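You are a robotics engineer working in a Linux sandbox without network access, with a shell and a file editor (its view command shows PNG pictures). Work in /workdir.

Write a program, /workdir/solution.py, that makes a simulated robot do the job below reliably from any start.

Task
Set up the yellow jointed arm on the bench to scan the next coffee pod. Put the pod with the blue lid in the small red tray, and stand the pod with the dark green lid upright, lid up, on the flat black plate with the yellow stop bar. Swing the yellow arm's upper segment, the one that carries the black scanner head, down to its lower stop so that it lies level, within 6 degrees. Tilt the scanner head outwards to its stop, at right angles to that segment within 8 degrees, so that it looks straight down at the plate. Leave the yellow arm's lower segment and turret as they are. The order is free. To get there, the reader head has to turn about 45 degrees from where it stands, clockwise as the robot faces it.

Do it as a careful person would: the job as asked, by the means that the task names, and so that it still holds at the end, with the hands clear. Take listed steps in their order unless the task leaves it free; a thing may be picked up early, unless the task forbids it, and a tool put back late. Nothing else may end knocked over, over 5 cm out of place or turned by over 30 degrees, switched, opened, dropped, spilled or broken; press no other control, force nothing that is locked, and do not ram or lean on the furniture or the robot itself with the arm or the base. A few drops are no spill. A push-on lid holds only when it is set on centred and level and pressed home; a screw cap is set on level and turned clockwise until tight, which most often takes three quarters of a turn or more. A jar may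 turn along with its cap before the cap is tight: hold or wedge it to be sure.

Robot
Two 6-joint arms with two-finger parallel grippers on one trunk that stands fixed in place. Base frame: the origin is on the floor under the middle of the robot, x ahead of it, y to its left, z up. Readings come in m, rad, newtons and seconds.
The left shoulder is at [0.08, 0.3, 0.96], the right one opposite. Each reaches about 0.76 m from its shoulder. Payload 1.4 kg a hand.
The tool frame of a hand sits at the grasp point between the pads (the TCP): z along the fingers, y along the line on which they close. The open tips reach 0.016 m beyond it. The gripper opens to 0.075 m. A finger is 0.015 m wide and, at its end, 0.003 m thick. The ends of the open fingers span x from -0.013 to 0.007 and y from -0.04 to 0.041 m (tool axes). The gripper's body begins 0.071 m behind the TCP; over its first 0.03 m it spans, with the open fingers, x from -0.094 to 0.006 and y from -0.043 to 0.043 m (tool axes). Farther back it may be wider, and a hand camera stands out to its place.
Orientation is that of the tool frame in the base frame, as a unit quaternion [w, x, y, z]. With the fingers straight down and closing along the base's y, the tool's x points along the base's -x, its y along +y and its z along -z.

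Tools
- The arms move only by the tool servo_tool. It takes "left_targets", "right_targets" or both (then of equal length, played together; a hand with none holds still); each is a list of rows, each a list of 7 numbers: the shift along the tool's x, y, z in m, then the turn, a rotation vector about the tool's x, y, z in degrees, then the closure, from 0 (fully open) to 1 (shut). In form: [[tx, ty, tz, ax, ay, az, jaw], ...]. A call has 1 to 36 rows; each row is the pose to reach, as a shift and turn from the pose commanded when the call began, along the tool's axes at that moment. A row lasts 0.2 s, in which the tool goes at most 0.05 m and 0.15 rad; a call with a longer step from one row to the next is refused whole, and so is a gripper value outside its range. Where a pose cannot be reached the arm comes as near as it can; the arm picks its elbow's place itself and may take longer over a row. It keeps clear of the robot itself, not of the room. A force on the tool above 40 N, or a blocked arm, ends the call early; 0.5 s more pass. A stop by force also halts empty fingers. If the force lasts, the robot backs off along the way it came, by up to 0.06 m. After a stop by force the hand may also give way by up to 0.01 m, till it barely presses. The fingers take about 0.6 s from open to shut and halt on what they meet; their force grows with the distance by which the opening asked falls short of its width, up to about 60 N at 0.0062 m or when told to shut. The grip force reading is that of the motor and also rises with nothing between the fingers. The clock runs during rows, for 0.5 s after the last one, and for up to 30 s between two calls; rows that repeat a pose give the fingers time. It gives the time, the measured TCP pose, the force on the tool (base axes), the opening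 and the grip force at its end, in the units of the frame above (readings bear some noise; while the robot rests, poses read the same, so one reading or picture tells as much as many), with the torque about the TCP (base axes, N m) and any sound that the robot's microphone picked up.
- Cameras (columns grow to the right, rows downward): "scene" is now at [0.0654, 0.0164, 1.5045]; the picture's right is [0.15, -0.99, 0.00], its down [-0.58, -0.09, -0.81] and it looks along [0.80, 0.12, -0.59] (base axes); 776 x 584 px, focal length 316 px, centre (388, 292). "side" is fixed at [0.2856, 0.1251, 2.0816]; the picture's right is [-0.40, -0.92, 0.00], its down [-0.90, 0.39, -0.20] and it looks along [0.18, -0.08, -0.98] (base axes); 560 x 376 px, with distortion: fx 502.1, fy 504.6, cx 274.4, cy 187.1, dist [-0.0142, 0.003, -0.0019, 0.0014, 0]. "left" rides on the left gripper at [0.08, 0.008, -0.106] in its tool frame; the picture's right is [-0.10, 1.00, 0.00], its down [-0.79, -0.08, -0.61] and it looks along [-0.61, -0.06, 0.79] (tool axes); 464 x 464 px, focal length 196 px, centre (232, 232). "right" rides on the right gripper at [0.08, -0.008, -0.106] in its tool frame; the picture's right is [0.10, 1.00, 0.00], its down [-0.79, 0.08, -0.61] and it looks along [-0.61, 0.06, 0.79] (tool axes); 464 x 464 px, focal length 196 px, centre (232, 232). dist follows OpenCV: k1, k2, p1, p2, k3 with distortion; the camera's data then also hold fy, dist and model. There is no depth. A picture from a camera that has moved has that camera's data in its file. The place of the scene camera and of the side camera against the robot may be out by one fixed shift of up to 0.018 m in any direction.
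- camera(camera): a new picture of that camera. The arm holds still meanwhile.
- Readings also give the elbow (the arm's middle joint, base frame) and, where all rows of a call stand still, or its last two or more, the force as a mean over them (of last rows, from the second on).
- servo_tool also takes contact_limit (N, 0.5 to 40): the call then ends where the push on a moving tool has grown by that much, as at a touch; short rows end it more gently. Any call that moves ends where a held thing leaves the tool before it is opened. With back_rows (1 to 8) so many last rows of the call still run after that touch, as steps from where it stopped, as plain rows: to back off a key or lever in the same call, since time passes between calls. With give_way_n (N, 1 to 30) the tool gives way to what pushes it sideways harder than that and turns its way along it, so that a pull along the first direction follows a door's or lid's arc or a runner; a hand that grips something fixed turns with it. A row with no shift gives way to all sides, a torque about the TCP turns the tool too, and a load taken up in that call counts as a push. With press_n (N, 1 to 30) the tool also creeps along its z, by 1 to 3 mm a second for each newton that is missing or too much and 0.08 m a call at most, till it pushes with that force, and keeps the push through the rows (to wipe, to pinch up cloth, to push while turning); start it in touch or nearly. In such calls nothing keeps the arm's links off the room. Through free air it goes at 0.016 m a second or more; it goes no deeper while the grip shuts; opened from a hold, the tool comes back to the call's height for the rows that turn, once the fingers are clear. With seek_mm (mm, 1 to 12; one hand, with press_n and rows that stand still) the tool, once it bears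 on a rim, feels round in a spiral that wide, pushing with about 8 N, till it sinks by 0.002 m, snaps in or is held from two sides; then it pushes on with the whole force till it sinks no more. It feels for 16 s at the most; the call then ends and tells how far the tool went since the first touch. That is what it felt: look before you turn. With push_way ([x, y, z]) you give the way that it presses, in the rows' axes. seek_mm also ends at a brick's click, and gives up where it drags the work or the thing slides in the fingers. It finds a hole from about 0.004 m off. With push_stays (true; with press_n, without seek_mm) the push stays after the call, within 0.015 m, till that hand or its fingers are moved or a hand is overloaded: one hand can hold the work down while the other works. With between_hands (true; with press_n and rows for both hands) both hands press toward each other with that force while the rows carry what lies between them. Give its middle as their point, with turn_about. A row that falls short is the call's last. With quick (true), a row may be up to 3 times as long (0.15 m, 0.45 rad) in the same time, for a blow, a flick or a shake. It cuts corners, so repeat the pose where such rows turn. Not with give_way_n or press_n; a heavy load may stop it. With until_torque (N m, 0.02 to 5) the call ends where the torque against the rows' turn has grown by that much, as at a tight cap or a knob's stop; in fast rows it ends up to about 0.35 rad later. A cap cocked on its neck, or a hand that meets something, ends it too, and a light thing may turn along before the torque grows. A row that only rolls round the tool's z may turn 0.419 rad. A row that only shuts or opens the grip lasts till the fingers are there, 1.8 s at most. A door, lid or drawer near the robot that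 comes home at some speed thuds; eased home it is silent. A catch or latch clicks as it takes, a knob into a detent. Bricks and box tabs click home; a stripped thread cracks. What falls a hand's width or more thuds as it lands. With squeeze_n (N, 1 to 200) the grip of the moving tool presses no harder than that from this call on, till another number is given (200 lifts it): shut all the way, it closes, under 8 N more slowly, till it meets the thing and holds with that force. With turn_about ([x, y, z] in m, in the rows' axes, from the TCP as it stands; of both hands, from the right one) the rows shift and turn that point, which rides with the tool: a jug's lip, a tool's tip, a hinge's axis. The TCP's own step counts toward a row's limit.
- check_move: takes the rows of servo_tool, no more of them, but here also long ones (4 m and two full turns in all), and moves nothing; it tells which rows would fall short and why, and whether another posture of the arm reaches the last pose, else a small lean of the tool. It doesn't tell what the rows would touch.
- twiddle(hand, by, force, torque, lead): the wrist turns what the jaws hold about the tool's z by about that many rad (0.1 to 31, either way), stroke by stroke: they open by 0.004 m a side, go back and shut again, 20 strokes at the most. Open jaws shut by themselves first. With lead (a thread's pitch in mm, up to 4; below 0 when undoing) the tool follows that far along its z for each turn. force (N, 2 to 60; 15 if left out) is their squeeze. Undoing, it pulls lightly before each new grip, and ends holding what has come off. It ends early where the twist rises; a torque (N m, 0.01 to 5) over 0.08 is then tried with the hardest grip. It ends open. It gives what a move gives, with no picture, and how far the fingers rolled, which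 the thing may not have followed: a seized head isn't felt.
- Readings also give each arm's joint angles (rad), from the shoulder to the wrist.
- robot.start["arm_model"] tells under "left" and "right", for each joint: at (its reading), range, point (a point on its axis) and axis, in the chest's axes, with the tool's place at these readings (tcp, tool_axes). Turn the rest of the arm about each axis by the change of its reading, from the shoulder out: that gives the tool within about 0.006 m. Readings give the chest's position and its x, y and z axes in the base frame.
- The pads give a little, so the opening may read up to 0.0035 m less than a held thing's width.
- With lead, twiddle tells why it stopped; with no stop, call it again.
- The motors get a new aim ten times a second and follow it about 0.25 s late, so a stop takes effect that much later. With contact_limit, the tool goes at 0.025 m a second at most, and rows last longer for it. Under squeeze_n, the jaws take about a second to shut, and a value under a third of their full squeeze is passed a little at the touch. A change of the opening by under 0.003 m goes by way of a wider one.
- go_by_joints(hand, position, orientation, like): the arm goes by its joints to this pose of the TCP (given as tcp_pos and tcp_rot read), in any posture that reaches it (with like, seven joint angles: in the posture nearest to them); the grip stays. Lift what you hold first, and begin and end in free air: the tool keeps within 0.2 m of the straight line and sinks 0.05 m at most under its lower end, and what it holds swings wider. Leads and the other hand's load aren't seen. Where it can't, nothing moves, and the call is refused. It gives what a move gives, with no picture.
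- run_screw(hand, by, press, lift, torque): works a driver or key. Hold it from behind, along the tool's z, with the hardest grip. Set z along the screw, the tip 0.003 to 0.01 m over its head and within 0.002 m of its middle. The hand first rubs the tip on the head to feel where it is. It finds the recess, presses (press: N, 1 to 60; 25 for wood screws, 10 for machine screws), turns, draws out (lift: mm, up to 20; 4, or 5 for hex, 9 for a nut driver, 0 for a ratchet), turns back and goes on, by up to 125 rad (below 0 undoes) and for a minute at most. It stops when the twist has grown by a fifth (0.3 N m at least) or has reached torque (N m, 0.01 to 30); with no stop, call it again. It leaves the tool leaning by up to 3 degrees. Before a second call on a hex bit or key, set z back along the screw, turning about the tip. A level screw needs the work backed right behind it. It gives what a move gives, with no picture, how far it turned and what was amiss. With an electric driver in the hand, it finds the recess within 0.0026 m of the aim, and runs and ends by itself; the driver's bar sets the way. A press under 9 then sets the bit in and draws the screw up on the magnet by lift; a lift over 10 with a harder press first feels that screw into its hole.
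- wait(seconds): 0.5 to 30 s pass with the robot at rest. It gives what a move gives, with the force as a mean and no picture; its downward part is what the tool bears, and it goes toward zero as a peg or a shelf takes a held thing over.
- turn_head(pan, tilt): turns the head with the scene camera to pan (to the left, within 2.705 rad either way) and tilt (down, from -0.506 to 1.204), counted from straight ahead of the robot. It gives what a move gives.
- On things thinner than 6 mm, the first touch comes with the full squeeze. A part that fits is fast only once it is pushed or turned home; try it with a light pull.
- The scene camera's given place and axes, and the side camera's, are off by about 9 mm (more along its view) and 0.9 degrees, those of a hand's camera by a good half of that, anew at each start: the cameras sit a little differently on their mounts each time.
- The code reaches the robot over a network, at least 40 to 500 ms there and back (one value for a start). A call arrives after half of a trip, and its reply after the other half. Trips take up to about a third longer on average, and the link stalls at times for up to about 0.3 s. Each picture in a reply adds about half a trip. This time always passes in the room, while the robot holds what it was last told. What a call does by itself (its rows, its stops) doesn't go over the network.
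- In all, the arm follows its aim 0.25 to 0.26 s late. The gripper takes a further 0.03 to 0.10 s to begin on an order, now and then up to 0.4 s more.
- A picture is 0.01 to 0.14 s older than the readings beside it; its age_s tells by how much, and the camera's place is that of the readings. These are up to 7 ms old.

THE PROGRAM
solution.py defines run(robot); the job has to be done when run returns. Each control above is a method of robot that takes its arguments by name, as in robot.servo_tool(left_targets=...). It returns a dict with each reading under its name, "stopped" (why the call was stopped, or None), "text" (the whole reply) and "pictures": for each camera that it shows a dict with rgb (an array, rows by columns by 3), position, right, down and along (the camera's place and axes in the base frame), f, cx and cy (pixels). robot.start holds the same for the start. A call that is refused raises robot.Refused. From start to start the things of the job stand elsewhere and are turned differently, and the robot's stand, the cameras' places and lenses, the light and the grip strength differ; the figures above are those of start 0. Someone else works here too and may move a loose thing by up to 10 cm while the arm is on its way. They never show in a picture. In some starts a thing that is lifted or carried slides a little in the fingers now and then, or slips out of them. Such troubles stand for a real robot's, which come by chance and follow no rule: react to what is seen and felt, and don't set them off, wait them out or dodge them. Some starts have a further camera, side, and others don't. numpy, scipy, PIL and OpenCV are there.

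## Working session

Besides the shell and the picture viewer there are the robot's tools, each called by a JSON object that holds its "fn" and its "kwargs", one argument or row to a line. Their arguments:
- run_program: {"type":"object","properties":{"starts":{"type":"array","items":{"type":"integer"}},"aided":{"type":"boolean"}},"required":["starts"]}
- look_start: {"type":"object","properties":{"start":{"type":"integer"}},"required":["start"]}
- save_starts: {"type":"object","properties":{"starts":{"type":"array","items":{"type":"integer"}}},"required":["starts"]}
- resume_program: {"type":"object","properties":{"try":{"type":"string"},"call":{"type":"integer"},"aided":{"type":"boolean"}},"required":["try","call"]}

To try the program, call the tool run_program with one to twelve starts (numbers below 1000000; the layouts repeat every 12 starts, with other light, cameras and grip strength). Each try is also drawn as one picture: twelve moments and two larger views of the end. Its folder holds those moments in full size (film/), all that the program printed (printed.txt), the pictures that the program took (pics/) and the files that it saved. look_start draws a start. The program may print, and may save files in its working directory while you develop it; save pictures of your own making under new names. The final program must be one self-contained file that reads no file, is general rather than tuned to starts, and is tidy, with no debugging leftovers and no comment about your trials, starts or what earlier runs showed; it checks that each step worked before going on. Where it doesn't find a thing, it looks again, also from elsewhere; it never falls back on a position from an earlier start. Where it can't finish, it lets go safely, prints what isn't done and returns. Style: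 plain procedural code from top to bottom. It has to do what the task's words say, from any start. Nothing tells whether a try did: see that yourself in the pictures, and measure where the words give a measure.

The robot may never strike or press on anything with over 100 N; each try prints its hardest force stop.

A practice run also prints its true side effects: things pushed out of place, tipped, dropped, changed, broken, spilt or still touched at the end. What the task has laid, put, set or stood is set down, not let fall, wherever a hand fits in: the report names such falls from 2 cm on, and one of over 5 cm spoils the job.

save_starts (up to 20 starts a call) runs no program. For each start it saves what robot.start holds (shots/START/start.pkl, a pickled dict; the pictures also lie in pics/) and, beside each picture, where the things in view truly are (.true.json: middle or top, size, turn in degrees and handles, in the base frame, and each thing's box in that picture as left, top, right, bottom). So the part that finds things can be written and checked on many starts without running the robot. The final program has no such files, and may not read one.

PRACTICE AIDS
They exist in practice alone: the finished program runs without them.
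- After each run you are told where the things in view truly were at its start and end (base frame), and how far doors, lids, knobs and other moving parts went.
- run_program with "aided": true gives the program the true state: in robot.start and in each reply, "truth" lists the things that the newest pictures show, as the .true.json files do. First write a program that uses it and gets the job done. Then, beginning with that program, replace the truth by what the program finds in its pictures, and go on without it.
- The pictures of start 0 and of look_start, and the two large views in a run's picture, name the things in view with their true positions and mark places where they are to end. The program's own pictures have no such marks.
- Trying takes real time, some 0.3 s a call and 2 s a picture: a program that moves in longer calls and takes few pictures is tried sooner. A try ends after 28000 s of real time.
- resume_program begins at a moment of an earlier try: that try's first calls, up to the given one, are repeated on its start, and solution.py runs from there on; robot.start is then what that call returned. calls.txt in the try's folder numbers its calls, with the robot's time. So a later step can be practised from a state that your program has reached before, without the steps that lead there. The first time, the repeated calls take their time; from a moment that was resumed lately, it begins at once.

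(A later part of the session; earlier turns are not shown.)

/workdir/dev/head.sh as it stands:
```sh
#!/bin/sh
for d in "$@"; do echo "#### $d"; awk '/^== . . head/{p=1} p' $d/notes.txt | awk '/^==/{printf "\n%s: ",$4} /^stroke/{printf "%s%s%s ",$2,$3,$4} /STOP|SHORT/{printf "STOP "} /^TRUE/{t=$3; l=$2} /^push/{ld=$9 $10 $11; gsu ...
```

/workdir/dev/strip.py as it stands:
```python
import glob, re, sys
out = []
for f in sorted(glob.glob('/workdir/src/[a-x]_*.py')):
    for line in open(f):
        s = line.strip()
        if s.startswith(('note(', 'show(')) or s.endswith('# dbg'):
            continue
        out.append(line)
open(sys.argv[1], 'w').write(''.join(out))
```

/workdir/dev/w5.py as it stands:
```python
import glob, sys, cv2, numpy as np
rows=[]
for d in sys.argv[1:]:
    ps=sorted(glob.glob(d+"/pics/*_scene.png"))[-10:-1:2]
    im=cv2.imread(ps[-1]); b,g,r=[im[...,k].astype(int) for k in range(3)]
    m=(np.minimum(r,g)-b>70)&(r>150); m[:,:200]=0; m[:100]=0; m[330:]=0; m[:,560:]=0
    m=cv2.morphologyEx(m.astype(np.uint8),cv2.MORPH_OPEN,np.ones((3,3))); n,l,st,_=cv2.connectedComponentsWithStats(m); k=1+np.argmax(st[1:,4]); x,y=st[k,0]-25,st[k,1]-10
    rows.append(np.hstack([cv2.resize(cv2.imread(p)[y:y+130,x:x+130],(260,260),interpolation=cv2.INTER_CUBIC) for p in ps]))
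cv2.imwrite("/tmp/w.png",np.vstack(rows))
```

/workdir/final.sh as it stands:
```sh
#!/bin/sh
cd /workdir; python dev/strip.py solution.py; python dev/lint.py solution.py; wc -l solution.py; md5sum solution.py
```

{"fn": "resume_program", "kwargs": {
  "try": "017_start134",
  "call": 197,
  "aided": true
}}

```text
start 134: the program ran to its end; ended at 356 s after 78 calls; force stops 0; side effects: none; picture: runs/024_start134/film.png
truly, at the start (base frame, m): rejected decaf pod middle [0.585, 0.094, 0.825], turned 37.0 degrees; reject tray top [0.57, 0.2, 0.803], turned 90.0 degrees; coffee pod middle [0.635, -0.102, 0.822], turned 97.0 degrees; reading nest top [0.562, 0.065, 0.803], turned 90.0 degrees; yellow arm upper segment middle [0.556, -0.12, 1.224], turned to 30.0 degrees (shut 0.0, open 60.0); reader head middle [0.559, 0.024, 1.282], turned to 45.0 degrees (shut 0.0, open 45.0); leak tester lid middle [0.545, 0.35, 0.896], turned to -0.0 degrees (shut 0.0, open 105.0); yellow arm turret middle [0.553, -0.23, 0.912], turned to 0.0 degrees (shut 0.0, open -70.0); reject tray middle [0.57, 0.2, 0.825], turned 90.0 degrees; leak tester catch middle [0.621, 0.35, 0.879], turned to 0.0 degrees (shut 0.0, open 90.0); yellow arm lower segment middle [0.56, -0.208, 1.053], turned to -0.0 degrees (shut 0.0, open -20.0); leak test button middle [0.663, 0.4, 0.866], slid to -0.0 (shut 0.0, open 0.004); check scale middle [0.572, 0.555, 0.809], turned 90.0 degrees; rear case flap middle [0.493, -0.578, 1.026], turned to 104.0 degrees (shut 0.0, open 150.0); right case flap middle [0.68, -0.453, 1.032], turned to 98.0 degrees (shut 0.0, open 150.0); shipping case middle [0.68, -0.578, 0.886], turned 90.0 degrees
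truly, at the end (base frame, m): rejected decaf pod middle [0.563, 0.213, 0.826], turned 132.0 degrees; reject tray top [0.57, 0.2, 0.803], turned 90.0 degrees; coffee pod middle [0.559, 0.064, 0.825], turned 97.0 degrees; reading nest top [0.562, 0.065, 0.803], turned 90.0 degrees; yellow arm upper segment middle [0.556, -0.108, 1.185], turned to -0.0 degrees (shut 0.0, open 60.0); reader head middle [0.559, 0.066, 1.154], turned to 0.3 degrees (shut 0.0, open 45.0); leak tester lid middle [0.545, 0.35, 0.896], turned to -0.0 degrees (shut 0.0, open 105.0); yellow arm turret middle [0.553, -0.23, 0.912], turned to 0.0 degrees (shut 0.0, open -70.0); yellow arm lower segment middle [0.56, -0.208, 1.053], turned to 0.3 degrees (shut 0.0, open -20.0); rear case flap middle [0.493, -0.578, 1.026], turned to 104.0 degrees (shut 0.0, open 150.0); reject tray middle [0.57, 0.2, 0.825], turned 90.0 degrees; leak tester catch middle [0.621, 0.35, 0.879], turned to 0.0 degrees (shut 0.0, open 90.0); leak test button middle [0.663, 0.4, 0.866], slid to -0.0 (shut 0.0, open 0.004); check scale middle [0.572, 0.555, 0.809], turned 90.0 degrees; read button middle [0.651, -0.27, 0.84], slid to -0.0 (shut 0.0, open 0.004); right case flap middle [0.68, -0.453, 1.032], turned to 98.0 degrees (shut 0.0, open 150.0)
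truly, parts that move: yellow arm upper segment turns from 0 (shut) to 60 (open) degrees: 30 at the start, -0 to 30 on the way, -0 at the end; reader head turns from 0 (shut) to 45 (open) degrees: 45 at the start, -7.5 to 45 on the way, 0.3 at the end; leak tester lid turns from 0 (shut) to 105 (open) degrees: -0 at the start, -0 to -0 on the way, -0 at the end; yellow arm turret turns from 0 (shut) to -70 (open) degrees: 0 at the start, -0.4 to 0 on the way, 0 at the end; leak tester catch turns from 0 (shut) to 90 (open) degrees: 0 at the start, 0 to 0 on the way, 0 at the end; yellow arm lower segment turns from 0 (shut) to -20 (open) degrees: -0 at the start, -0 to 0.5 on the way, 0.3 at the end; leak test button slides from 0 (shut) to 4 (open) mm: -0 at the start, -0 to -0 on the way, -0 at the end; rear case flap turns from 0 (shut) to 150 (open) degrees: 104 at the start, 104 to 104 on the way, 104 at the end
Done.
```

{"fn": "resume_program", "kwargs": {
  "try": "017_start134",
  "call": 172,
  "aided": true
}}

```text
start 134: the program ran to its end; ended at 308 s after 62 calls; force stops 0; side effects: none; picture: runs/025_start134/film.png
truly, at the start (base frame, m): rejected decaf pod middle [0.585, 0.094, 0.825], turned 37.0 degrees; reject tray top [0.57, 0.2, 0.803], turned 90.0 degrees; coffee pod middle [0.635, -0.102, 0.822], turned 97.0 degrees; reading nest top [0.562, 0.065, 0.803], turned 90.0 degrees; yellow arm upper segment middle [0.556, -0.12, 1.224], turned to 30.0 degrees (shut 0.0, open 60.0); reader head middle [0.559, 0.024, 1.282], turned to 45.0 degrees (shut 0.0, open 45.0); leak tester lid middle [0.545, 0.35, 0.896], turned to -0.0 degrees (shut 0.0, open 105.0); yellow arm turret middle [0.553, -0.23, 0.912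], turned to 0.0 degrees (shut 0.0, open -70.0); reject tray middle [0.57, 0.2, 0.825], turned 90.0 degrees; leak tester catch middle [0.621, 0.35, 0.879], turned to 0.0 degrees (shut 0.0, open 90.0); yellow arm lower segment middle [0.56, -0.208, 1.053], turned to -0.0 degrees (shut 0.0, open -20.0); leak test button middle [0.663, 0.4, 0.866], slid to -0.0 (shut 0.0, open 0.004); check scale middle [0.572, 0.555, 0.809], turned 90.0 degrees; rear case flap middle [0.493, -0.578, 1.026], turned to 104.0 degrees (shut 0.0, open 150.0); right case flap middle [0.68, -0.453, 1.032], turned to 98.0 degrees (shut 0.0, open 150.0); shipping case middle [0.68, -0.578, 0.886], turned 90.0 degrees
truly, at the end (base frame, m): rejected decaf pod middle [0.563, 0.213, 0.826], turned 132.0 degrees; reject tray top [0.57, 0.2, 0.803], turned 90.0 degrees; coffee pod middle [0.559, 0.064, 0.825], turned 97.0 degrees; reading nest top [0.562, 0.065, 0.803], turned 90.0 degrees; yellow arm upper segment middle [0.556, -0.107, 1.185], turned to 0.4 degrees (shut 0.0, open 60.0); reader head middle [0.559, 0.067, 1.154], turned to 0.8 degrees (shut 0.0, open 45.0); leak tester lid middle [0.545, 0.35, 0.896], turned to -0.0 degrees (shut 0.0, open 105.0); yellow arm turret middle [0.553, -0.23, 0.912], turned to -0.0 degrees (shut 0.0, open -70.0); yellow arm lower segment middle [0.56, -0.207, 1.053], turned to 0.6 degrees (shut 0.0, open -20.0); rear case flap middle [0.493, -0.578, 1.026], turned to 104.0 degrees (shut 0.0, open 150.0); leak tester catch middle [0.621, 0.35, 0.879], turned to 0.0 degrees (shut 0.0, open 90.0); reject tray middle [0.57, 0.2, 0.825], turned 90.0 degrees; check scale middle [0.572, 0.555, 0.809], turned 90.0 degrees; leak test button middle [0.663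, 0.4, 0.866], slid to -0.0 (shut 0.0, open 0.004); right case flap middle [0.68, -0.453, 1.032], turned to 98.0 degrees (shut 0.0, open 150.0)
truly, parts that move: yellow arm upper segment turns from 0 (shut) to 60 (open) degrees: 30 at the start, -0 to 30 on the way, 0.4 at the end; reader head turns from 0 (shut) to 45 (open) degrees: 45 at the start, 0.8 to 45 on the way, 0.8 at the end; leak tester lid turns from 0 (shut) to 105 (open) degrees: -0 at the start, -0 to -0 on the way, -0 at the end; yellow arm turret turns from 0 (shut) to -70 (open) degrees: 0 at the start, -0.2 to 0 on the way, -0 at the end; leak tester catch turns from 0 (shut) to 90 (open) degrees: 0 at the start, 0 to 0 on the way, 0 at the end; yellow arm lower segment turns from 0 (shut) to -20 (open) degrees: -0 at the start, -0 to 0.6 on the way, 0.6 at the end; leak test button slides from 0 (shut) to 4 (open) mm: -0 at the start, -0 to -0 on the way, -0 at the end; rear case flap turns from 0 (shut) to 150 (open) degrees: 104 at the start, 104 to 104 on the way, 104 at the end
Done.
```

```bash
cd /workdir && dev/head.sh runs/02[2-5]_*; python dev/w5.py runs/02[2-5]_*
```

```text
#### runs/022_start143

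head: ('right',(20,112)) ('right',(30,116)) 44.8/45.1/48.4[0,4,-2] 44.7/44.9/42.0[-0,5,-2] 44.6/45.2/41.3[-2,10,-8] 44.5/44.9/40.6[-4,15,-14] 44.3/44.6/39.9[-6,20,-21] 44.0/44.6/39.1[-7,25,-27] 39.3/39.8/34.9[-9,27,-30] 30.2/23.3/26.3[-10,27,-27] 21.0/18.5/17.7[-12,26,-24] 12.5/11.4/9.9[-14,26,-21] 5.5/5.8/3.4[-15,28,-17] 2.0/2.4/0.6[-16,29,-13] 0.0/0.3/-0.9[-17,30,-9] 
#### runs/023_start139

head: ('right',(20,116)) ('right',(20,116)) 44.8/45.4/51.3[-0,4,12] 44.8/46.0/44.9[1,2,5] 44.8/45.7/42.7[1,3,-1] 44.7/45.1/41.3[1,5,-9] 44.6/45.0/40.6[1,8,-16] 44.4/44.6/39.9[1,12,-24] 44.3/45.2/39.1[2,16,-32] 42.5/43.1/37.0[2,19,-37] 35.5/36.7/29.9[2,18,-38] 26.1/27.5/20.6[2,18,-34] 18.0/19.2/13.4[2,19,-30] 11.4/12.3/7.7[0,23,-27] 4.6/6.7/2.0[-2,25,-22] 1.9/4.2/-0.1[-4,27,-17] 0.7/3.6/-1.6[-7,29,-13] 0.1/3.1/-2.3[-8,32,-8] -2.0/0.8/-3.7[-10,34,-3] 
#### runs/024_start134

head: ('left',(20,112)) ('left',(20,112)) -7.5/7.6/16.3[1,0,6] -7.5/7.8/12.7[1,-1,2] -7.4/7.5/8.4[2,-1,2] -7.4/7.5/7.7[1,-4,1] -7.3/7.3/7.7[0,-8,-0] -7.2/7.6/7.7[-0,-12,-2] -7.0/7.6/7.0[-1,-16,-4] -6.8/7.1/6.3[-2,-20,-6] -6.5/6.4/6.3[-3,-24,-8] -6.3/6.5/5.6[-5,-27,-10] -5.9/6.0/4.9[-6,-30,-12] -4.9/5.0/4.1[-7,-32,-14] -4.2/4.2/3.4[-8,-33,-15] -2.9/3.1/2.0[-8,-34,-16] -2.4/2.6/1.3[-9,-35,-16] -0.0/-0.0/-0.9[-10,-35,-17] => true -0.0 0.3 seen -0.4 -0.2 
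#### runs/025_start134

head: ('right',(20,112)) ('right',(20,112)) 17.0/16.5/22.0[2,1,-1] 16.9/16.7/15.6[1,2,-0] 16.9/16.5/14.9[-1,9,-3] 16.7/16.3/14.1[-3,16,-7] 16.4/15.9/13.4[-5,23,-10] 14.3/13.8/11.3[-7,28,-12] 13.2/12.7/9.1[-9,34,-15] 5.0/4.2/2.0[-11,34,-14] 2.5/1.5/-0.1[-13,34,-14] 1.4/-0.1/-1.6[-14,36,-13] => true 0.4 0.8 seen -0.4 -0.0 
```

View /tmp/w.png

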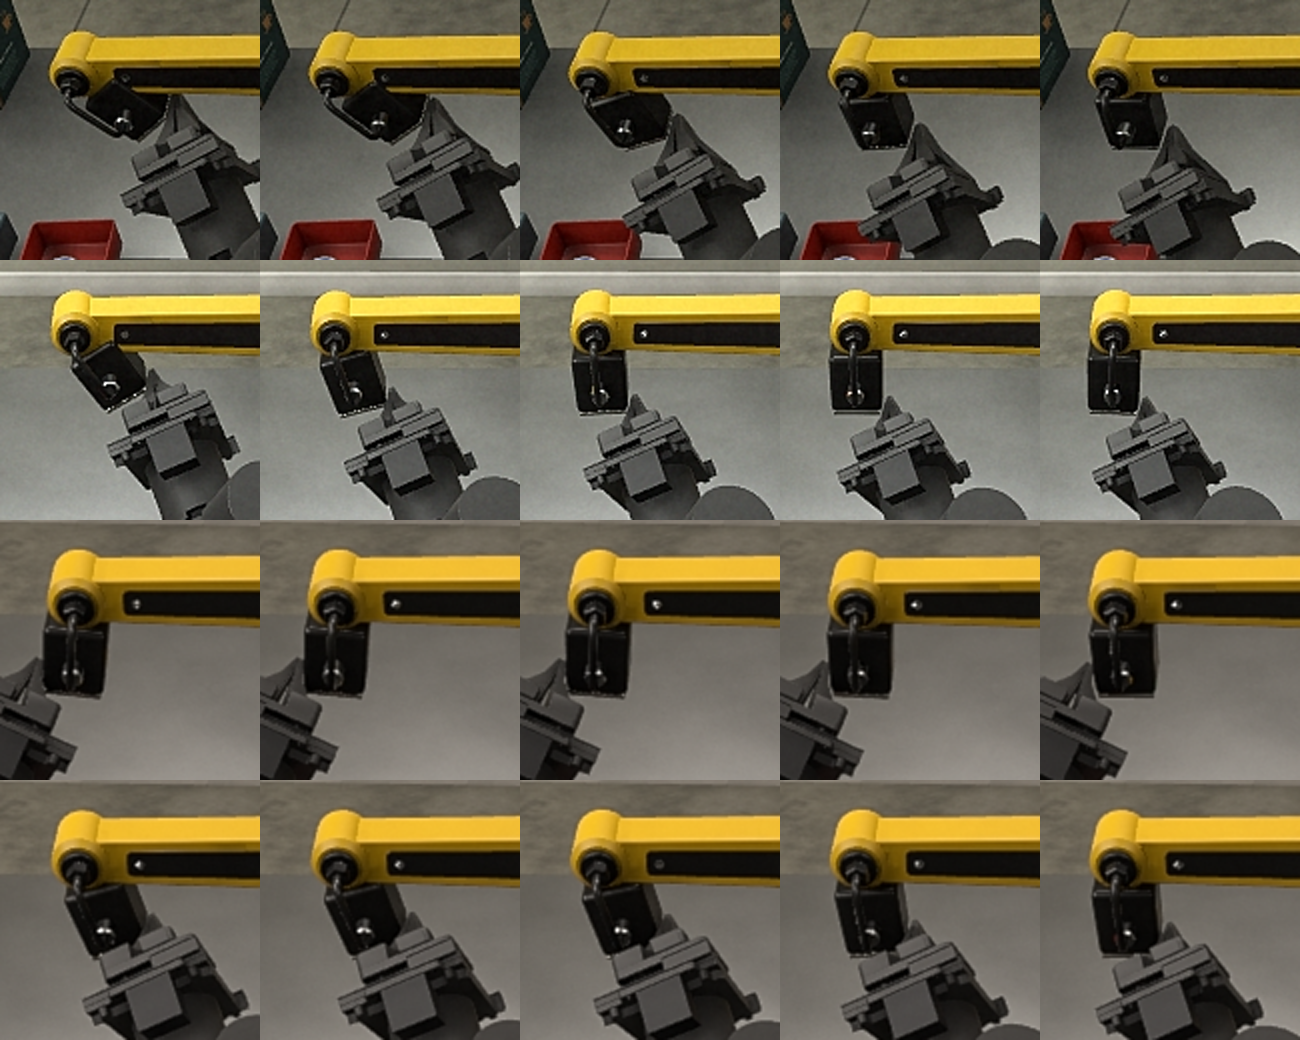

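```bash
cd /workdir && cp -r src src_v5 && ./final.sh && cp solution.py solution_final2.py && grep -n -i -E "note|show\(|dbg|trial|open\(|truth" solution.py; sed -n '/^# ---- The yellow arm/,/^# ---- The job/p' solution.py | head -45
```

```text
unused top: ['run']
settle shadows {'lead'}
long: []
1299 solution.py
54cc6407ad3da307cb0e2853db6298b7  solution.py
# ---- The yellow arm. Both joints are pushed with shut fingers. The turret turns easily away from the robot,
# so the fingers slant and drift to bear a little the other way, where its stop holds it.

SPARE = 8.0  # degrees by which the stroke for the head is longer than it should need to be


def press_stroke(job, heading, tilt, arm):
    """Poses that lay the fingers' straight edge on the upper segment, arm metres from the elbow, and take it down."""
    def touch(share, gap=0.0):
        rot = aim(heading, tilt + share * (80 - tilt))
        along = turn(X, job["lift"] - share * (job["lift"] + 6))
        return ELBOW_HUB + along @ [0.002 - 0.005 * share, arm, 0.019 + gap] - rot @ [0.007, 0, -0.006], rot

    return [touch(0, 0.022)] + [touch(share) for share in np.linspace(0, 1, 7)]


def tilt_stroke(job, heading, tilt):
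    """Poses that bring the finger tips in beside the head's lower corner and swing it to right angles, from either
    side. The fingers are rolled so that their upper edge leads and hooks over the corner."""
    way, upper = np.sign(job["fold"]), turn(X, job["lift"])
    rot, height = aim(way * heading, tilt, -way * 27), np.interp(abs(job["fold"]), (30, 45), (0.018, 0.013))

    def touch(share, aside=0.0, rise=0.0):
        fold = job["fold"] - share * (job["fold"] + way * SPARE)
        corner = turn(X, -fold) @ [-0.001 - 0.004 * np.sqrt(share), -way * 0.0205, -0.074]
        tip = corner + [0, -way * (0.002 + aside), height + rise]
        return wrist_hub(job["lift"]) + upper @ tip - rot @ [-0.013, 0, 0.016], rot

    return [touch(0, 0.022, -0.014), touch(0, 0.014)] + [touch(share) for share in np.linspace(0, 1, 7)]


def drawn_back(pose, by=0.08):
    return pose[0] - by * unit(pose[1][:, 2] * [1, 1, 0]), pose[1]


def plan_stroke(job, stroke_at, choices, touched):
    """The hand and the choice, earlier ones preferred, that leave room along the stroke; or None."""
    blocks, shape, best, plan = obstacles(job, touched), hand_spheres(0.0), 0.004, None
    for hand in SIDE:
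        for rank, choice in enumerate(choices):
            stroke = stroke_at(job, *choice)
            gap = min(room(job, hand, pose, shape, blocks) for pose in [drawn_back(stroke[0])] + stroke)
            score = min(gap, 0.03) * (1 - 0.5 * rank / len(choices)) * (1.1 if hand in job["mount"] else 1)
            if score > best:
                best, plan = score, (hand, choice)
```

{"fn": "run_program", "kwargs": {
  "starts": [144,145,146,147,148,149,150,151,152,153,154,155]
}}

```text
start 144: the program ran to its end; ended at 260 s after 197 calls; force stops 0; side effects: none; picture: runs/026_start144/film.png
truly, at the start (base frame, m): rejected decaf pod middle [0.518, 0.14, 0.825], turned 120.0 degrees; reject tray top [0.613, 0.3, 0.805], turned -68.0 degrees; coffee pod middle [0.456, -0.037, 0.822], turned 96.0 degrees; reading nest top [0.512, 0.165, 0.803], turned 90.0 degrees; yellow arm upper segment middle [0.506, -0.02, 1.224], turned to 30.0 degrees (shut 0.0, open 60.0); reader head middle [0.509, 0.124, 1.282], turned to 45.0 degrees (shut 0.0, open 45.0); leak tester lid middle [0.495, 0.45, 0.896], turned to -0.0 degrees (shut 0.0, open 105.0); leak tester catch middle [0.571, 0.45, 0.879], turned to 0.0 degrees (shut 0.0, open 90.0); reject tray middle [0.613, 0.3, 0.827], turned -68.0 degrees; yellow arm turret middle [0.503, -0.13, 0.912], turned to -0.0 degrees (shut 0.0, open -70.0); rear case flap middle [0.443, -0.478, 1.026], turned to 104.0 degrees (shut 0.0, open 150.0); leak test button middle [0.613, 0.5, 0.866], slid to -0.0 (shut 0.0, open 0.004); read button middle [0.601, -0.17, 0.84], slid to -0.0 (shut 0.0, open 0.004); yellow arm lower segment middle [0.51, -0.108, 1.053], turned to -0.0 degrees (shut 0.0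, open -20.0); right case flap middle [0.63, -0.353, 1.032], turned to 98.0 degrees (shut 0.0, open 150.0); shipping case middle [0.63, -0.478, 0.886], turned 90.0 degrees
truly, at the end (base frame, m): rejected decaf pod middle [0.589, 0.287, 0.828], turned 112.0 degrees; reject tray top [0.612, 0.299, 0.805], turned -67.0 degrees; coffee pod middle [0.512, 0.167, 0.825], turned 106.0 degrees; reading nest top [0.512, 0.165, 0.803], turned 90.0 degrees; yellow arm upper segment middle [0.506, -0.007, 1.185], turned to 0.3 degrees (shut 0.0, open 60.0); reader head middle [0.509, 0.168, 1.154], turned to 0.1 degrees (shut 0.0, open 45.0); rear case flap middle [0.443, -0.478, 1.026], turned to 104.0 degrees (shut 0.0, open 150.0); leak tester lid middle [0.495, 0.45, 0.896], turned to -0.0 degrees (shut 0.0, open 105.0); yellow arm turret middle [0.503, -0.13, 0.912], turned to -0.0 degrees (shut 0.0, open -70.0); yellow arm lower segment middle [0.51, -0.107, 1.053], turned to 0.6 degrees (shut 0.0, open -20.0); leak tester catch middle [0.571, 0.45, 0.879], turned to 0.0 degrees (shut 0.0, open 90.0); right case flap middle [0.63, -0.353, 1.032], turned to 98.0 degrees (shut 0.0, open 150.0); reject tray middle [0.612, 0.299, 0.827], turned -67.0 degrees; leak test button middle [0.613, 0.5, 0.866], slid to -0.0 (shut 0.0, open 0.004); read button middle [0.601, -0.17, 0.84], slid to -0.0 (shut 0.0, open 0.004); shipping case middle [0.63, -0.478, 0.886], turned 90.0 degrees
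truly, parts that move: yellow arm upper segment turns from 0 (shut) to 60 (open) degrees: 30 at the start, -0 to 30 on the way, 0.3 at the end; reader head turns from 0 (shut) to 45 (open) degrees: 45 at the start, 0.1 to 45 on the way, 0.1 at the end; leak tester lid turns from 0 (shut) to 105 (open) degrees: -0 at the start, -0 to -0 on the way, -0 at the end; leak tester catch turns from 0 (shut) to 90 (open) degrees: 0 at the start, 0 to 0 on the way, 0 at the end; yellow arm turret turns from 0 (shut) to -70 (open) degrees: -0 at the start, -0.1 to -0 on the way, -0 at the end; rear case flap turns from 0 (shut) to 150 (open) degrees: 104 at the start, 104 to 104 on the way, 104 at the end; leak test button slides from 0 (shut) to 4 (open) mm: -0 at the start, -0 to -0 on the way, -0 at the end; read button slides from 0 (shut) to 4 (open) mm: -0 at the start, -0 to -0 on the way, -0 at the end
Done.

start 145: the program ran to its end; ended at 203 s after 197 calls; force stops 0; side effects: none; picture: runs/026_start145/film.png
truly, at the start (base frame, m): rejected decaf pod middle [0.568, 0.148, 0.825], turned -77.0 degrees; reject tray top [0.52, 0.3, 0.803], turned 90.0 degrees; coffee pod middle [0.444, 0.045, 0.822], turned 124.0 degrees; reading nest top [0.512, 0.165, 0.803], turned 90.0 degrees; yellow arm upper segment middle [0.506, -0.02, 1.224], turned to 30.0 degrees (shut 0.0, open 60.0); reader head middle [0.509, 0.124, 1.282], turned to 45.0 degrees (shut 0.0, open 45.0); reject tray middle [0.52, 0.3, 0.825], turned 90.0 degrees; leak tester lid middle [0.495, 0.45, 0.896], turned to -0.0 degrees (shut 0.0, open 105.0); leak tester catch middle [0.571, 0.45, 0.879], turned to 0.0 degrees (shut 0.0, open 90.0); yellow arm turret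 middle [0.503, -0.13, 0.912], turned to -0.0 degrees (shut 0.0, open -70.0); rear case flap middle [0.443, -0.478, 1.026], turned to 104.0 degrees (shut 0.0, open 150.0); leak test button middle [0.613, 0.5, 0.866], slid to -0.0 (shut 0.0, open 0.004); read button middle [0.601, -0.17, 0.84], slid to -0.0 (shut 0.0, open 0.004); yellow arm lower segment middle [0.51, -0.108, 1.053], turned to -0.0 degrees (shut 0.0, open -20.0); right case flap middle [0.63, -0.353, 1.032], turned to 98.0 degrees (shut 0.0, open 150.0); shipping case middle [0.63, -0.478, 0.886], turned 90.0 degrees
truly, at the end (base frame, m): rejected decaf pod middle [0.518, 0.304, 0.826], turned 28.0 degrees; reject tray top [0.52, 0.3, 0.803], turned 90.0 degrees; coffee pod middle [0.512, 0.163, 0.825], turned 124.0 degrees; reading nest top [0.512, 0.165, 0.803], turned 90.0 degrees; yellow arm upper segment middle [0.506, -0.008, 1.186], turned to 0.2 degrees (shut 0.0, open 60.0); reader head middle [0.509, 0.168, 1.155], turned to -2.9 degrees (shut 0.0, open 45.0); rear case flap middle [0.443, -0.478, 1.026], turned to 104.0 degrees (shut 0.0, open 150.0); leak tester lid middle [0.495, 0.45, 0.896], turned to -0.0 degrees (shut 0.0, open 105.0); reject tray middle [0.52, 0.3, 0.825], turned 90.0 degrees; yellow arm turret middle [0.503, -0.13, 0.912], turned to -0.0 degrees (shut 0.0, open -70.0); yellow arm lower segment middle [0.51, -0.107, 1.053], turned to 0.4 degrees (shut 0.0, open -20.0); leak tester catch middle [0.571, 0.45, 0.879], turned to 0.0 degrees (shut 0.0, open 90.0); right case flap middle [0.63, -0.353, 1.032], turned to 98.0 degrees (shut 0.0, open 150.0); read button middle [0.601, -0.17, 0.84], slid to -0.0 (shut 0.0, open 0.004); leak test button middle [0.613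, 0.5, 0.866], slid to -0.0 (shut 0.0, open 0.004); shipping case middle [0.63, -0.478, 0.886], turned 90.0 degrees
truly, parts that move: yellow arm upper segment turns from 0 (shut) to 60 (open) degrees: 30 at the start, -0 to 30 on the way, 0.2 at the end; reader head turns from 0 (shut) to 45 (open) degrees: 45 at the start, -2.9 to 45 on the way, -2.9 at the end; leak tester lid turns from 0 (shut) to 105 (open) degrees: -0 at the start, -0 to -0 on the way, -0 at the end; leak tester catch turns from 0 (shut) to 90 (open) degrees: 0 at the start, 0 to 0 on the way, 0 at the end; yellow arm turret turns from 0 (shut) to -70 (open) degrees: -0 at the start, -0.3 to -0 on the way, -0 at the end; rear case flap turns from 0 (shut) to 150 (open) degrees: 104 at the start, 104 to 104 on the way, 104 at the end; leak test button slides from 0 (shut) to 4 (open) mm: -0 at the start, -0 to -0 on the way, -0 at the end; read button slides from 0 (shut) to 4 (open) mm: -0 at the start, -0 to -0 on the way, -0 at the end
Done.

start 146: the program ran to its end; ended at 205 s after 178 calls; force stops 0; side effects: none; picture: runs/026_start146/film.png
truly, at the start (base frame, m): rejected decaf pod middle [0.585, 0.094, 0.825], turned 37.0 degrees; reject tray top [0.57, 0.2, 0.803], turned 90.0 degrees; coffee pod middle [0.635, -0.102, 0.822], turned 97.0 degrees; reading nest top [0.562, 0.065, 0.803], turned 90.0 degrees; yellow arm upper segment middle [0.556, -0.12, 1.224], turned to 30.0 degrees (shut 0.0, open 60.0); reader head middle [0.559, 0.024, 1.282], turned to 45.0 degrees (shut 0.0, open 45.0); leak tester lid middle [0.545, 0.35, 0.896], turned to -0.0 degrees (shut 0.0, open 105.0); yellow arm turret middle [0.553, -0.23, 0.912], turned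 to 0.0 degrees (shut 0.0, open -70.0); reject tray middle [0.57, 0.2, 0.825], turned 90.0 degrees; leak tester catch middle [0.621, 0.35, 0.879], turned to 0.0 degrees (shut 0.0, open 90.0); yellow arm lower segment middle [0.56, -0.208, 1.053], turned to -0.0 degrees (shut 0.0, open -20.0); leak test button middle [0.663, 0.4, 0.866], slid to -0.0 (shut 0.0, open 0.004); check scale middle [0.572, 0.555, 0.809], turned 90.0 degrees; rear case flap middle [0.493, -0.578, 1.026], turned to 104.0 degrees (shut 0.0, open 150.0); right case flap middle [0.68, -0.453, 1.032], turned to 98.0 degrees (shut 0.0, open 150.0); shipping case middle [0.68, -0.578, 0.886], turned 90.0 degrees
truly, at the end (base frame, m): rejected decaf pod middle [0.568, 0.201, 0.826], turned 132.0 degrees; reject tray top [0.57, 0.2, 0.803], turned 90.0 degrees; coffee pod middle [0.561, 0.064, 0.825], turned 117.0 degrees; reading nest top [0.562, 0.065, 0.803], turned 90.0 degrees; yellow arm upper segment middle [0.556, -0.108, 1.186], turned to 0.4 degrees (shut 0.0, open 60.0); reader head middle [0.559, 0.067, 1.155], turned to -0.6 degrees (shut 0.0, open 45.0); leak tester lid middle [0.545, 0.35, 0.896], turned to -0.0 degrees (shut 0.0, open 105.0); yellow arm turret middle [0.553, -0.23, 0.912], turned to -0.0 degrees (shut 0.0, open -70.0); yellow arm lower segment middle [0.56, -0.207, 1.053], turned to 0.4 degrees (shut 0.0, open -20.0); rear case flap middle [0.493, -0.578, 1.026], turned to 104.0 degrees (shut 0.0, open 150.0); leak tester catch middle [0.621, 0.35, 0.879], turned to 0.0 degrees (shut 0.0, open 90.0); reject tray middle [0.57, 0.2, 0.825], turned 90.0 degrees; check scale middle [0.572, 0.555, 0.809], turned 90.0 degrees; leak test button middle [0.663, 0.4, 0.866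], slid to -0.0 (shut 0.0, open 0.004); right case flap middle [0.68, -0.453, 1.032], turned to 98.0 degrees (shut 0.0, open 150.0)
truly, parts that move: yellow arm upper segment turns from 0 (shut) to 60 (open) degrees: 30 at the start, -0 to 30 on the way, 0.4 at the end; reader head turns from 0 (shut) to 45 (open) degrees: 45 at the start, -0.6 to 45 on the way, -0.6 at the end; leak tester lid turns from 0 (shut) to 105 (open) degrees: -0 at the start, -0 to -0 on the way, -0 at the end; yellow arm turret turns from 0 (shut) to -70 (open) degrees: 0 at the start, -0.2 to 0 on the way, -0 at the end; leak tester catch turns from 0 (shut) to 90 (open) degrees: 0 at the start, 0 to 0 on the way, 0 at the end; yellow arm lower segment turns from 0 (shut) to -20 (open) degrees: -0 at the start, -0 to 0.4 on the way, 0.4 at the end; leak test button slides from 0 (shut) to 4 (open) mm: -0 at the start, -0 to -0 on the way, -0 at the end; rear case flap turns from 0 (shut) to 150 (open) degrees: 104 at the start, 104 to 104 on the way, 104 at the end
Done.

start 147: the program ran to its end; ended at 220 s after 207 calls; force stops 0; side effects: none; picture: runs/026_start147/film.png
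truly, at the start (base frame, m): rejected decaf pod middle [0.509, 0.046, 0.825], turned 70.0 degrees; reject tray top [0.539, 0.198, 0.803], turned -94.0 degrees; coffee pod middle [0.488, -0.104, 0.822], turned -77.0 degrees; reading nest top [0.562, 0.065, 0.803], turned 90.0 degrees; yellow arm upper segment middle [0.556, -0.12, 1.224], turned to 30.0 degrees (shut 0.0, open 60.0); reader head middle [0.559, 0.024, 1.282], turned to 45.0 degrees (shut 0.0, open 45.0); leak tester lid middle [0.545, 0.35, 0.896], turned to -0.0 degrees (shut 0.0, open 105.0); yellow arm turret middle [0.553, -0.23, 0.912], turned to -0.0 degrees (shut 0.0, open -70.0); reject tray middle [0.539, 0.198, 0.825], turned -94.0 degrees; leak tester catch middle [0.621, 0.35, 0.879], turned to 0.0 degrees (shut 0.0, open 90.0); yellow arm lower segment middle [0.56, -0.208, 1.053], turned to -0.0 degrees (shut 0.0, open -20.0); read button middle [0.651, -0.27, 0.84], slid to -0.0 (shut 0.0, open 0.004); leak test button middle [0.663, 0.4, 0.866], slid to -0.0 (shut 0.0, open 0.004); check scale middle [0.572, 0.555, 0.809], turned 90.0 degrees; rear case flap middle [0.493, -0.578, 1.026], turned to 104.0 degrees (shut 0.0, open 150.0); right case flap middle [0.68, -0.453, 1.032], turned to 98.0 degrees (shut 0.0, open 150.0)
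truly, at the end (base frame, m): rejected decaf pod middle [0.523, 0.205, 0.826], turned 135.0 degrees; reject tray top [0.537, 0.198, 0.803], turned -94.0 degrees; coffee pod middle [0.561, 0.065, 0.825], turned -66.0 degrees; reading nest top [0.562, 0.065, 0.803], turned 90.0 degrees; yellow arm upper segment middle [0.556, -0.107, 1.185], turned to 0.2 degrees (shut 0.0, open 60.0); reader head middle [0.559, 0.067, 1.154], turned to 0.8 degrees (shut 0.0, open 45.0); leak tester lid middle [0.545, 0.35, 0.896], turned to -0.0 degrees (shut 0.0, open 105.0); yellow arm turret middle [0.553, -0.23, 0.912], turned to -0.1 degrees (shut 0.0, open -70.0); yellow arm lower segment middle [0.56, -0.207, 1.053], turned to 0.5 degrees (shut 0.0, open -20.0); rear case flap middle [0.493, -0.578, 1.026], turned to 104.0 degrees (shut 0.0, open 150.0); reject tray middle [0.537, 0.198, 0.825], turned -94.0 degrees; leak tester catch middle [0.621, 0.35, 0.879], turned to 0.0 degrees (shut 0.0, open 90.0); leak test button middle [0.663, 0.4, 0.866], slid to -0.0 (shut 0.0, open 0.004); read button middle [0.651, -0.27, 0.84], slid to -0.0 (shut 0.0, open 0.004); check scale middle [0.572, 0.555, 0.809], turned 90.0 degrees; right case flap middle [0.68, -0.453, 1.032], turned to 98.0 degrees (shut 0.0, open 150.0)
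truly, parts that move: yellow arm upper segment turns from 0 (shut) to 60 (open) degrees: 30 at the start, -0 to 30 on the way, 0.2 at the end; reader head turns from 0 (shut) to 45 (open) degrees: 45 at the start, 0.8 to 45 on the way, 0.8 at the end; leak tester lid turns from 0 (shut) to 105 (open) degrees: -0 at the start, -0 to -0 on the way, -0 at the end; yellow arm turret turns from 0 (shut) to -70 (open) degrees: -0 at the start, -0.2 to -0 on the way, -0.1 at the end; leak tester catch turns from 0 (shut) to 90 (open) degrees: 0 at the start, 0 to 0 on the way, 0 at the end; yellow arm lower segment turns from 0 (shut) to -20 (open) degrees: -0 at the start, -0 to 0.5 on the way, 0.5 at the end; read button slides from 0 (shut) to 4 (open) mm: -0 at the start, -0 to -0 on the way, -0 at the end; leak test button slides from 0 (shut) to 4 (open) mm: -0 at the start, -0 to -0 on the way, -0 at the end
Done.

start 148: the program ran to its end; ended at 232 s after 193 calls; force stops 0; side effects: none; picture: runs/026_start148/film.png
truly, at the start (base frame, m): rejected decaf pod middle [0.483, 0.126, 0.825], turned 174.0 degrees; reject tray top [0.619, 0.267, 0.805], turned 93.0 degrees; coffee pod middle [0.516, -0.077, 0.822], turned 59.0 degrees; reading nest top [0.512, 0.115, 0.803], turned 90.0 degrees; yellow arm upper segment middle [0.506, -0.07, 1.224], turned to 30.0 degrees (shut 0.0, open 60.0); reader head middle [0.509, 0.074, 1.282], turned to 45.0 degrees (shut 0.0, open 45.0); leak tester lid middle [0.495, 0.4, 0.896], turned to -0.0 degrees (shut 0.0, open 105.0); yellow arm turret middle [0.503, -0.18, 0.912], turned to -0.0 degrees (shut 0.0, open -70.0); leak tester catch middle [0.571, 0.4, 0.879], turned to 0.0 degrees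 (shut 0.0, open 90.0); read button middle [0.601, -0.22, 0.84], slid to -0.0 (shut 0.0, open 0.004); reject tray middle [0.619, 0.266, 0.827], turned 93.0 degrees; yellow arm lower segment middle [0.51, -0.158, 1.053], turned to -0.0 degrees (shut 0.0, open -20.0); leak test button middle [0.613, 0.45, 0.866], slid to -0.0 (shut 0.0, open 0.004); rear case flap middle [0.443, -0.528, 1.026], turned to 104.0 degrees (shut 0.0, open 150.0); right case flap middle [0.63, -0.403, 1.032], turned to 98.0 degrees (shut 0.0, open 150.0); shipping case middle [0.63, -0.528, 0.886], turned 90.0 degrees
truly, at the end (base frame, m): rejected decaf pod middle [0.588, 0.269, 0.828], turned -110.0 degrees; reject tray top [0.619, 0.267, 0.805], turned 93.0 degrees; coffee pod middle [0.509, 0.115, 0.825], turned 70.0 degrees; reading nest top [0.512, 0.115, 0.803], turned 90.0 degrees; yellow arm upper segment middle [0.506, -0.057, 1.187], turned to 1.6 degrees (shut 0.0, open 60.0); reader head middle [0.509, 0.118, 1.16], turned to -0.5 degrees (shut 0.0, open 45.0); leak tester lid middle [0.495, 0.4, 0.896], turned to -0.0 degrees (shut 0.0, open 105.0); rear case flap middle [0.443, -0.528, 1.026], turned to 104.0 degrees (shut 0.0, open 150.0); yellow arm turret middle [0.503, -0.18, 0.912], turned to -0.0 degrees (shut 0.0, open -70.0); yellow arm lower segment middle [0.51, -0.157, 1.053], turned to 0.6 degrees (shut 0.0, open -20.0); leak tester catch middle [0.571, 0.4, 0.879], turned to 0.0 degrees (shut 0.0, open 90.0); stacker clamp knob middle [0.221, 0.695, 1.067], turned to 0.0 degrees (shut 0.0, open 120.0); right case flap middle [0.63, -0.403, 1.032], turned to 98.0 degrees (shut 0.0, open 150.0); read button middle [0.601, -0.22, 0.84], slid to -0.0 (shut 0.0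, open 0.004); leak test button middle [0.613, 0.45, 0.866], slid to -0.0 (shut 0.0, open 0.004); reject tray middle [0.619, 0.266, 0.827], turned 93.0 degrees
truly, parts that move: yellow arm upper segment turns from 0 (shut) to 60 (open) degrees: 30 at the start, -0 to 30 on the way, 1.6 at the end; reader head turns from 0 (shut) to 45 (open) degrees: 45 at the start, -0.5 to 45 on the way, -0.5 at the end; leak tester lid turns from 0 (shut) to 105 (open) degrees: -0 at the start, -0 to -0 on the way, -0 at the end; yellow arm turret turns from 0 (shut) to -70 (open) degrees: -0 at the start, -0.2 to -0 on the way, -0 at the end; leak tester catch turns from 0 (shut) to 90 (open) degrees: 0 at the start, 0 to 0 on the way, 0 at the end; read button slides from 0 (shut) to 4 (open) mm: -0 at the start, -0 to -0 on the way, -0 at the end; yellow arm lower segment turns from 0 (shut) to -20 (open) degrees: -0 at the start, -0 to 0.6 on the way, 0.6 at the end; leak test button slides from 0 (shut) to 4 (open) mm: -0 at the start, -0 to -0 on the way, -0 at the end
Done.

start 149: the program ran to its end; ended at 181 s after 188 calls; force stops 0; side effects: none; picture: runs/026_start149/film.png
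truly, at the start (base frame, m): rejected decaf pod middle [0.544, 0.049, 0.825], turned -34.0 degrees; reject tray top [0.618, 0.189, 0.805], turned 110.0 degrees; coffee pod middle [0.623, -0.067, 0.822], turned 155.0 degrees; reading nest top [0.562, 0.065, 0.803], turned 90.0 degrees; yellow arm upper segment middle [0.556, -0.12, 1.224], turned to 30.0 degrees (shut 0.0, open 60.0); reader head middle [0.559, 0.024, 1.282], turned to 45.0 degrees (shut 0.0, open 45.0); leak tester lid middle [0.545, 0.35, 0.896], turned to -0.0 degrees (shut 0.0, open 105.0); yellow arm turret middle [0.553, -0.23, 0.912], turned to -0.0 degrees (shut 0.0, open -70.0); leak tester catch middle [0.621, 0.35, 0.879], turned to 0.0 degrees (shut 0.0, open 90.0); yellow arm lower segment middle [0.56, -0.208, 1.053], turned to -0.0 degrees (shut 0.0, open -20.0); reject tray middle [0.618, 0.189, 0.827], turned 110.0 degrees; read button middle [0.651, -0.27, 0.84], slid to -0.0 (shut 0.0, open 0.004); leak test button middle [0.663, 0.4, 0.866], slid to -0.0 (shut 0.0, open 0.004); check scale middle [0.572, 0.555, 0.809], turned 90.0 degrees; rear case flap middle [0.493, -0.578, 1.026], turned to 104.0 degrees (shut 0.0, open 150.0); right case flap middle [0.68, -0.453, 1.032], turned to 98.0 degrees (shut 0.0, open 150.0)
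truly, at the end (base frame, m): rejected decaf pod middle [0.596, 0.182, 0.828], turned -24.0 degrees; reject tray top [0.617, 0.19, 0.805], turned 110.0 degrees; coffee pod middle [0.54, 0.05, 0.825], turned 155.0 degrees; reading nest top [0.562, 0.065, 0.803], turned 90.0 degrees; yellow arm upper segment middle [0.557, -0.108, 1.186], turned to 0.6 degrees (shut 0.0, open 60.0); reader head middle [0.56, 0.067, 1.156], turned to 0.3 degrees (shut 0.0, open 45.0); leak tester lid middle [0.545, 0.35, 0.896], turned to -0.0 degrees (shut 0.0, open 105.0); yellow arm turret middle [0.553, -0.23, 0.912], turned to -0.2 degrees (shut 0.0, open -70.0); yellow arm lower segment middle [0.56, -0.207, 1.053], turned to 0.4 degrees (shut 0.0, open -20.0); stacker clamp knob middle [0.271, 0.645, 1.067], turned to 0.0 degrees (shut 0.0, open 120.0); rear case flap middle [0.493, -0.578, 1.026], turned to 104.0 degrees (shut 0.0, open 150.0); leak tester catch middle [0.621, 0.35, 0.879], turned to 0.0 degrees (shut 0.0, open 90.0); read button middle [0.651, -0.27, 0.84], slid to -0.0 (shut 0.0, open 0.004); check scale middle [0.572, 0.555, 0.809], turned 90.0 degrees; leak test button middle [0.663, 0.4, 0.866], slid to -0.0 (shut 0.0, open 0.004); reject tray middle [0.617, 0.191, 0.827], turned 110.0 degrees
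truly, parts that move: yellow arm upper segment turns from 0 (shut) to 60 (open) degrees: 30 at the start, -0 to 30 on the way, 0.6 at the end; reader head turns from 0 (shut) to 45 (open) degrees: 45 at the start, 0.3 to 45 on the way, 0.3 at the end; leak tester lid turns from 0 (shut) to 105 (open) degrees: -0 at the start, -0 to -0 on the way, -0 at the end; yellow arm turret turns from 0 (shut) to -70 (open) degrees: -0 at the start, -0.2 to -0 on the way, -0.2 at the end; leak tester catch turns from 0 (shut) to 90 (open) degrees: 0 at the start, 0 to 0 on the way, 0 at the end; yellow arm lower segment turns from 0 (shut) to -20 (open) degrees: -0 at the start, -0 to 0.4 on the way, 0.4 at the end; read button slides from 0 (shut) to 4 (open) mm: -0 at the start, -0 to -0 on the way, -0 at the end; leak test button slides from 0 (shut) to 4 (open) mm: -0 at the start, -0 to -0 on the way, -0 at the end
Done.

start 150: the program ran to its end; ended at 183 s after 179 calls; force stops 0; side effects: none; picture: runs/026_start150/film.png
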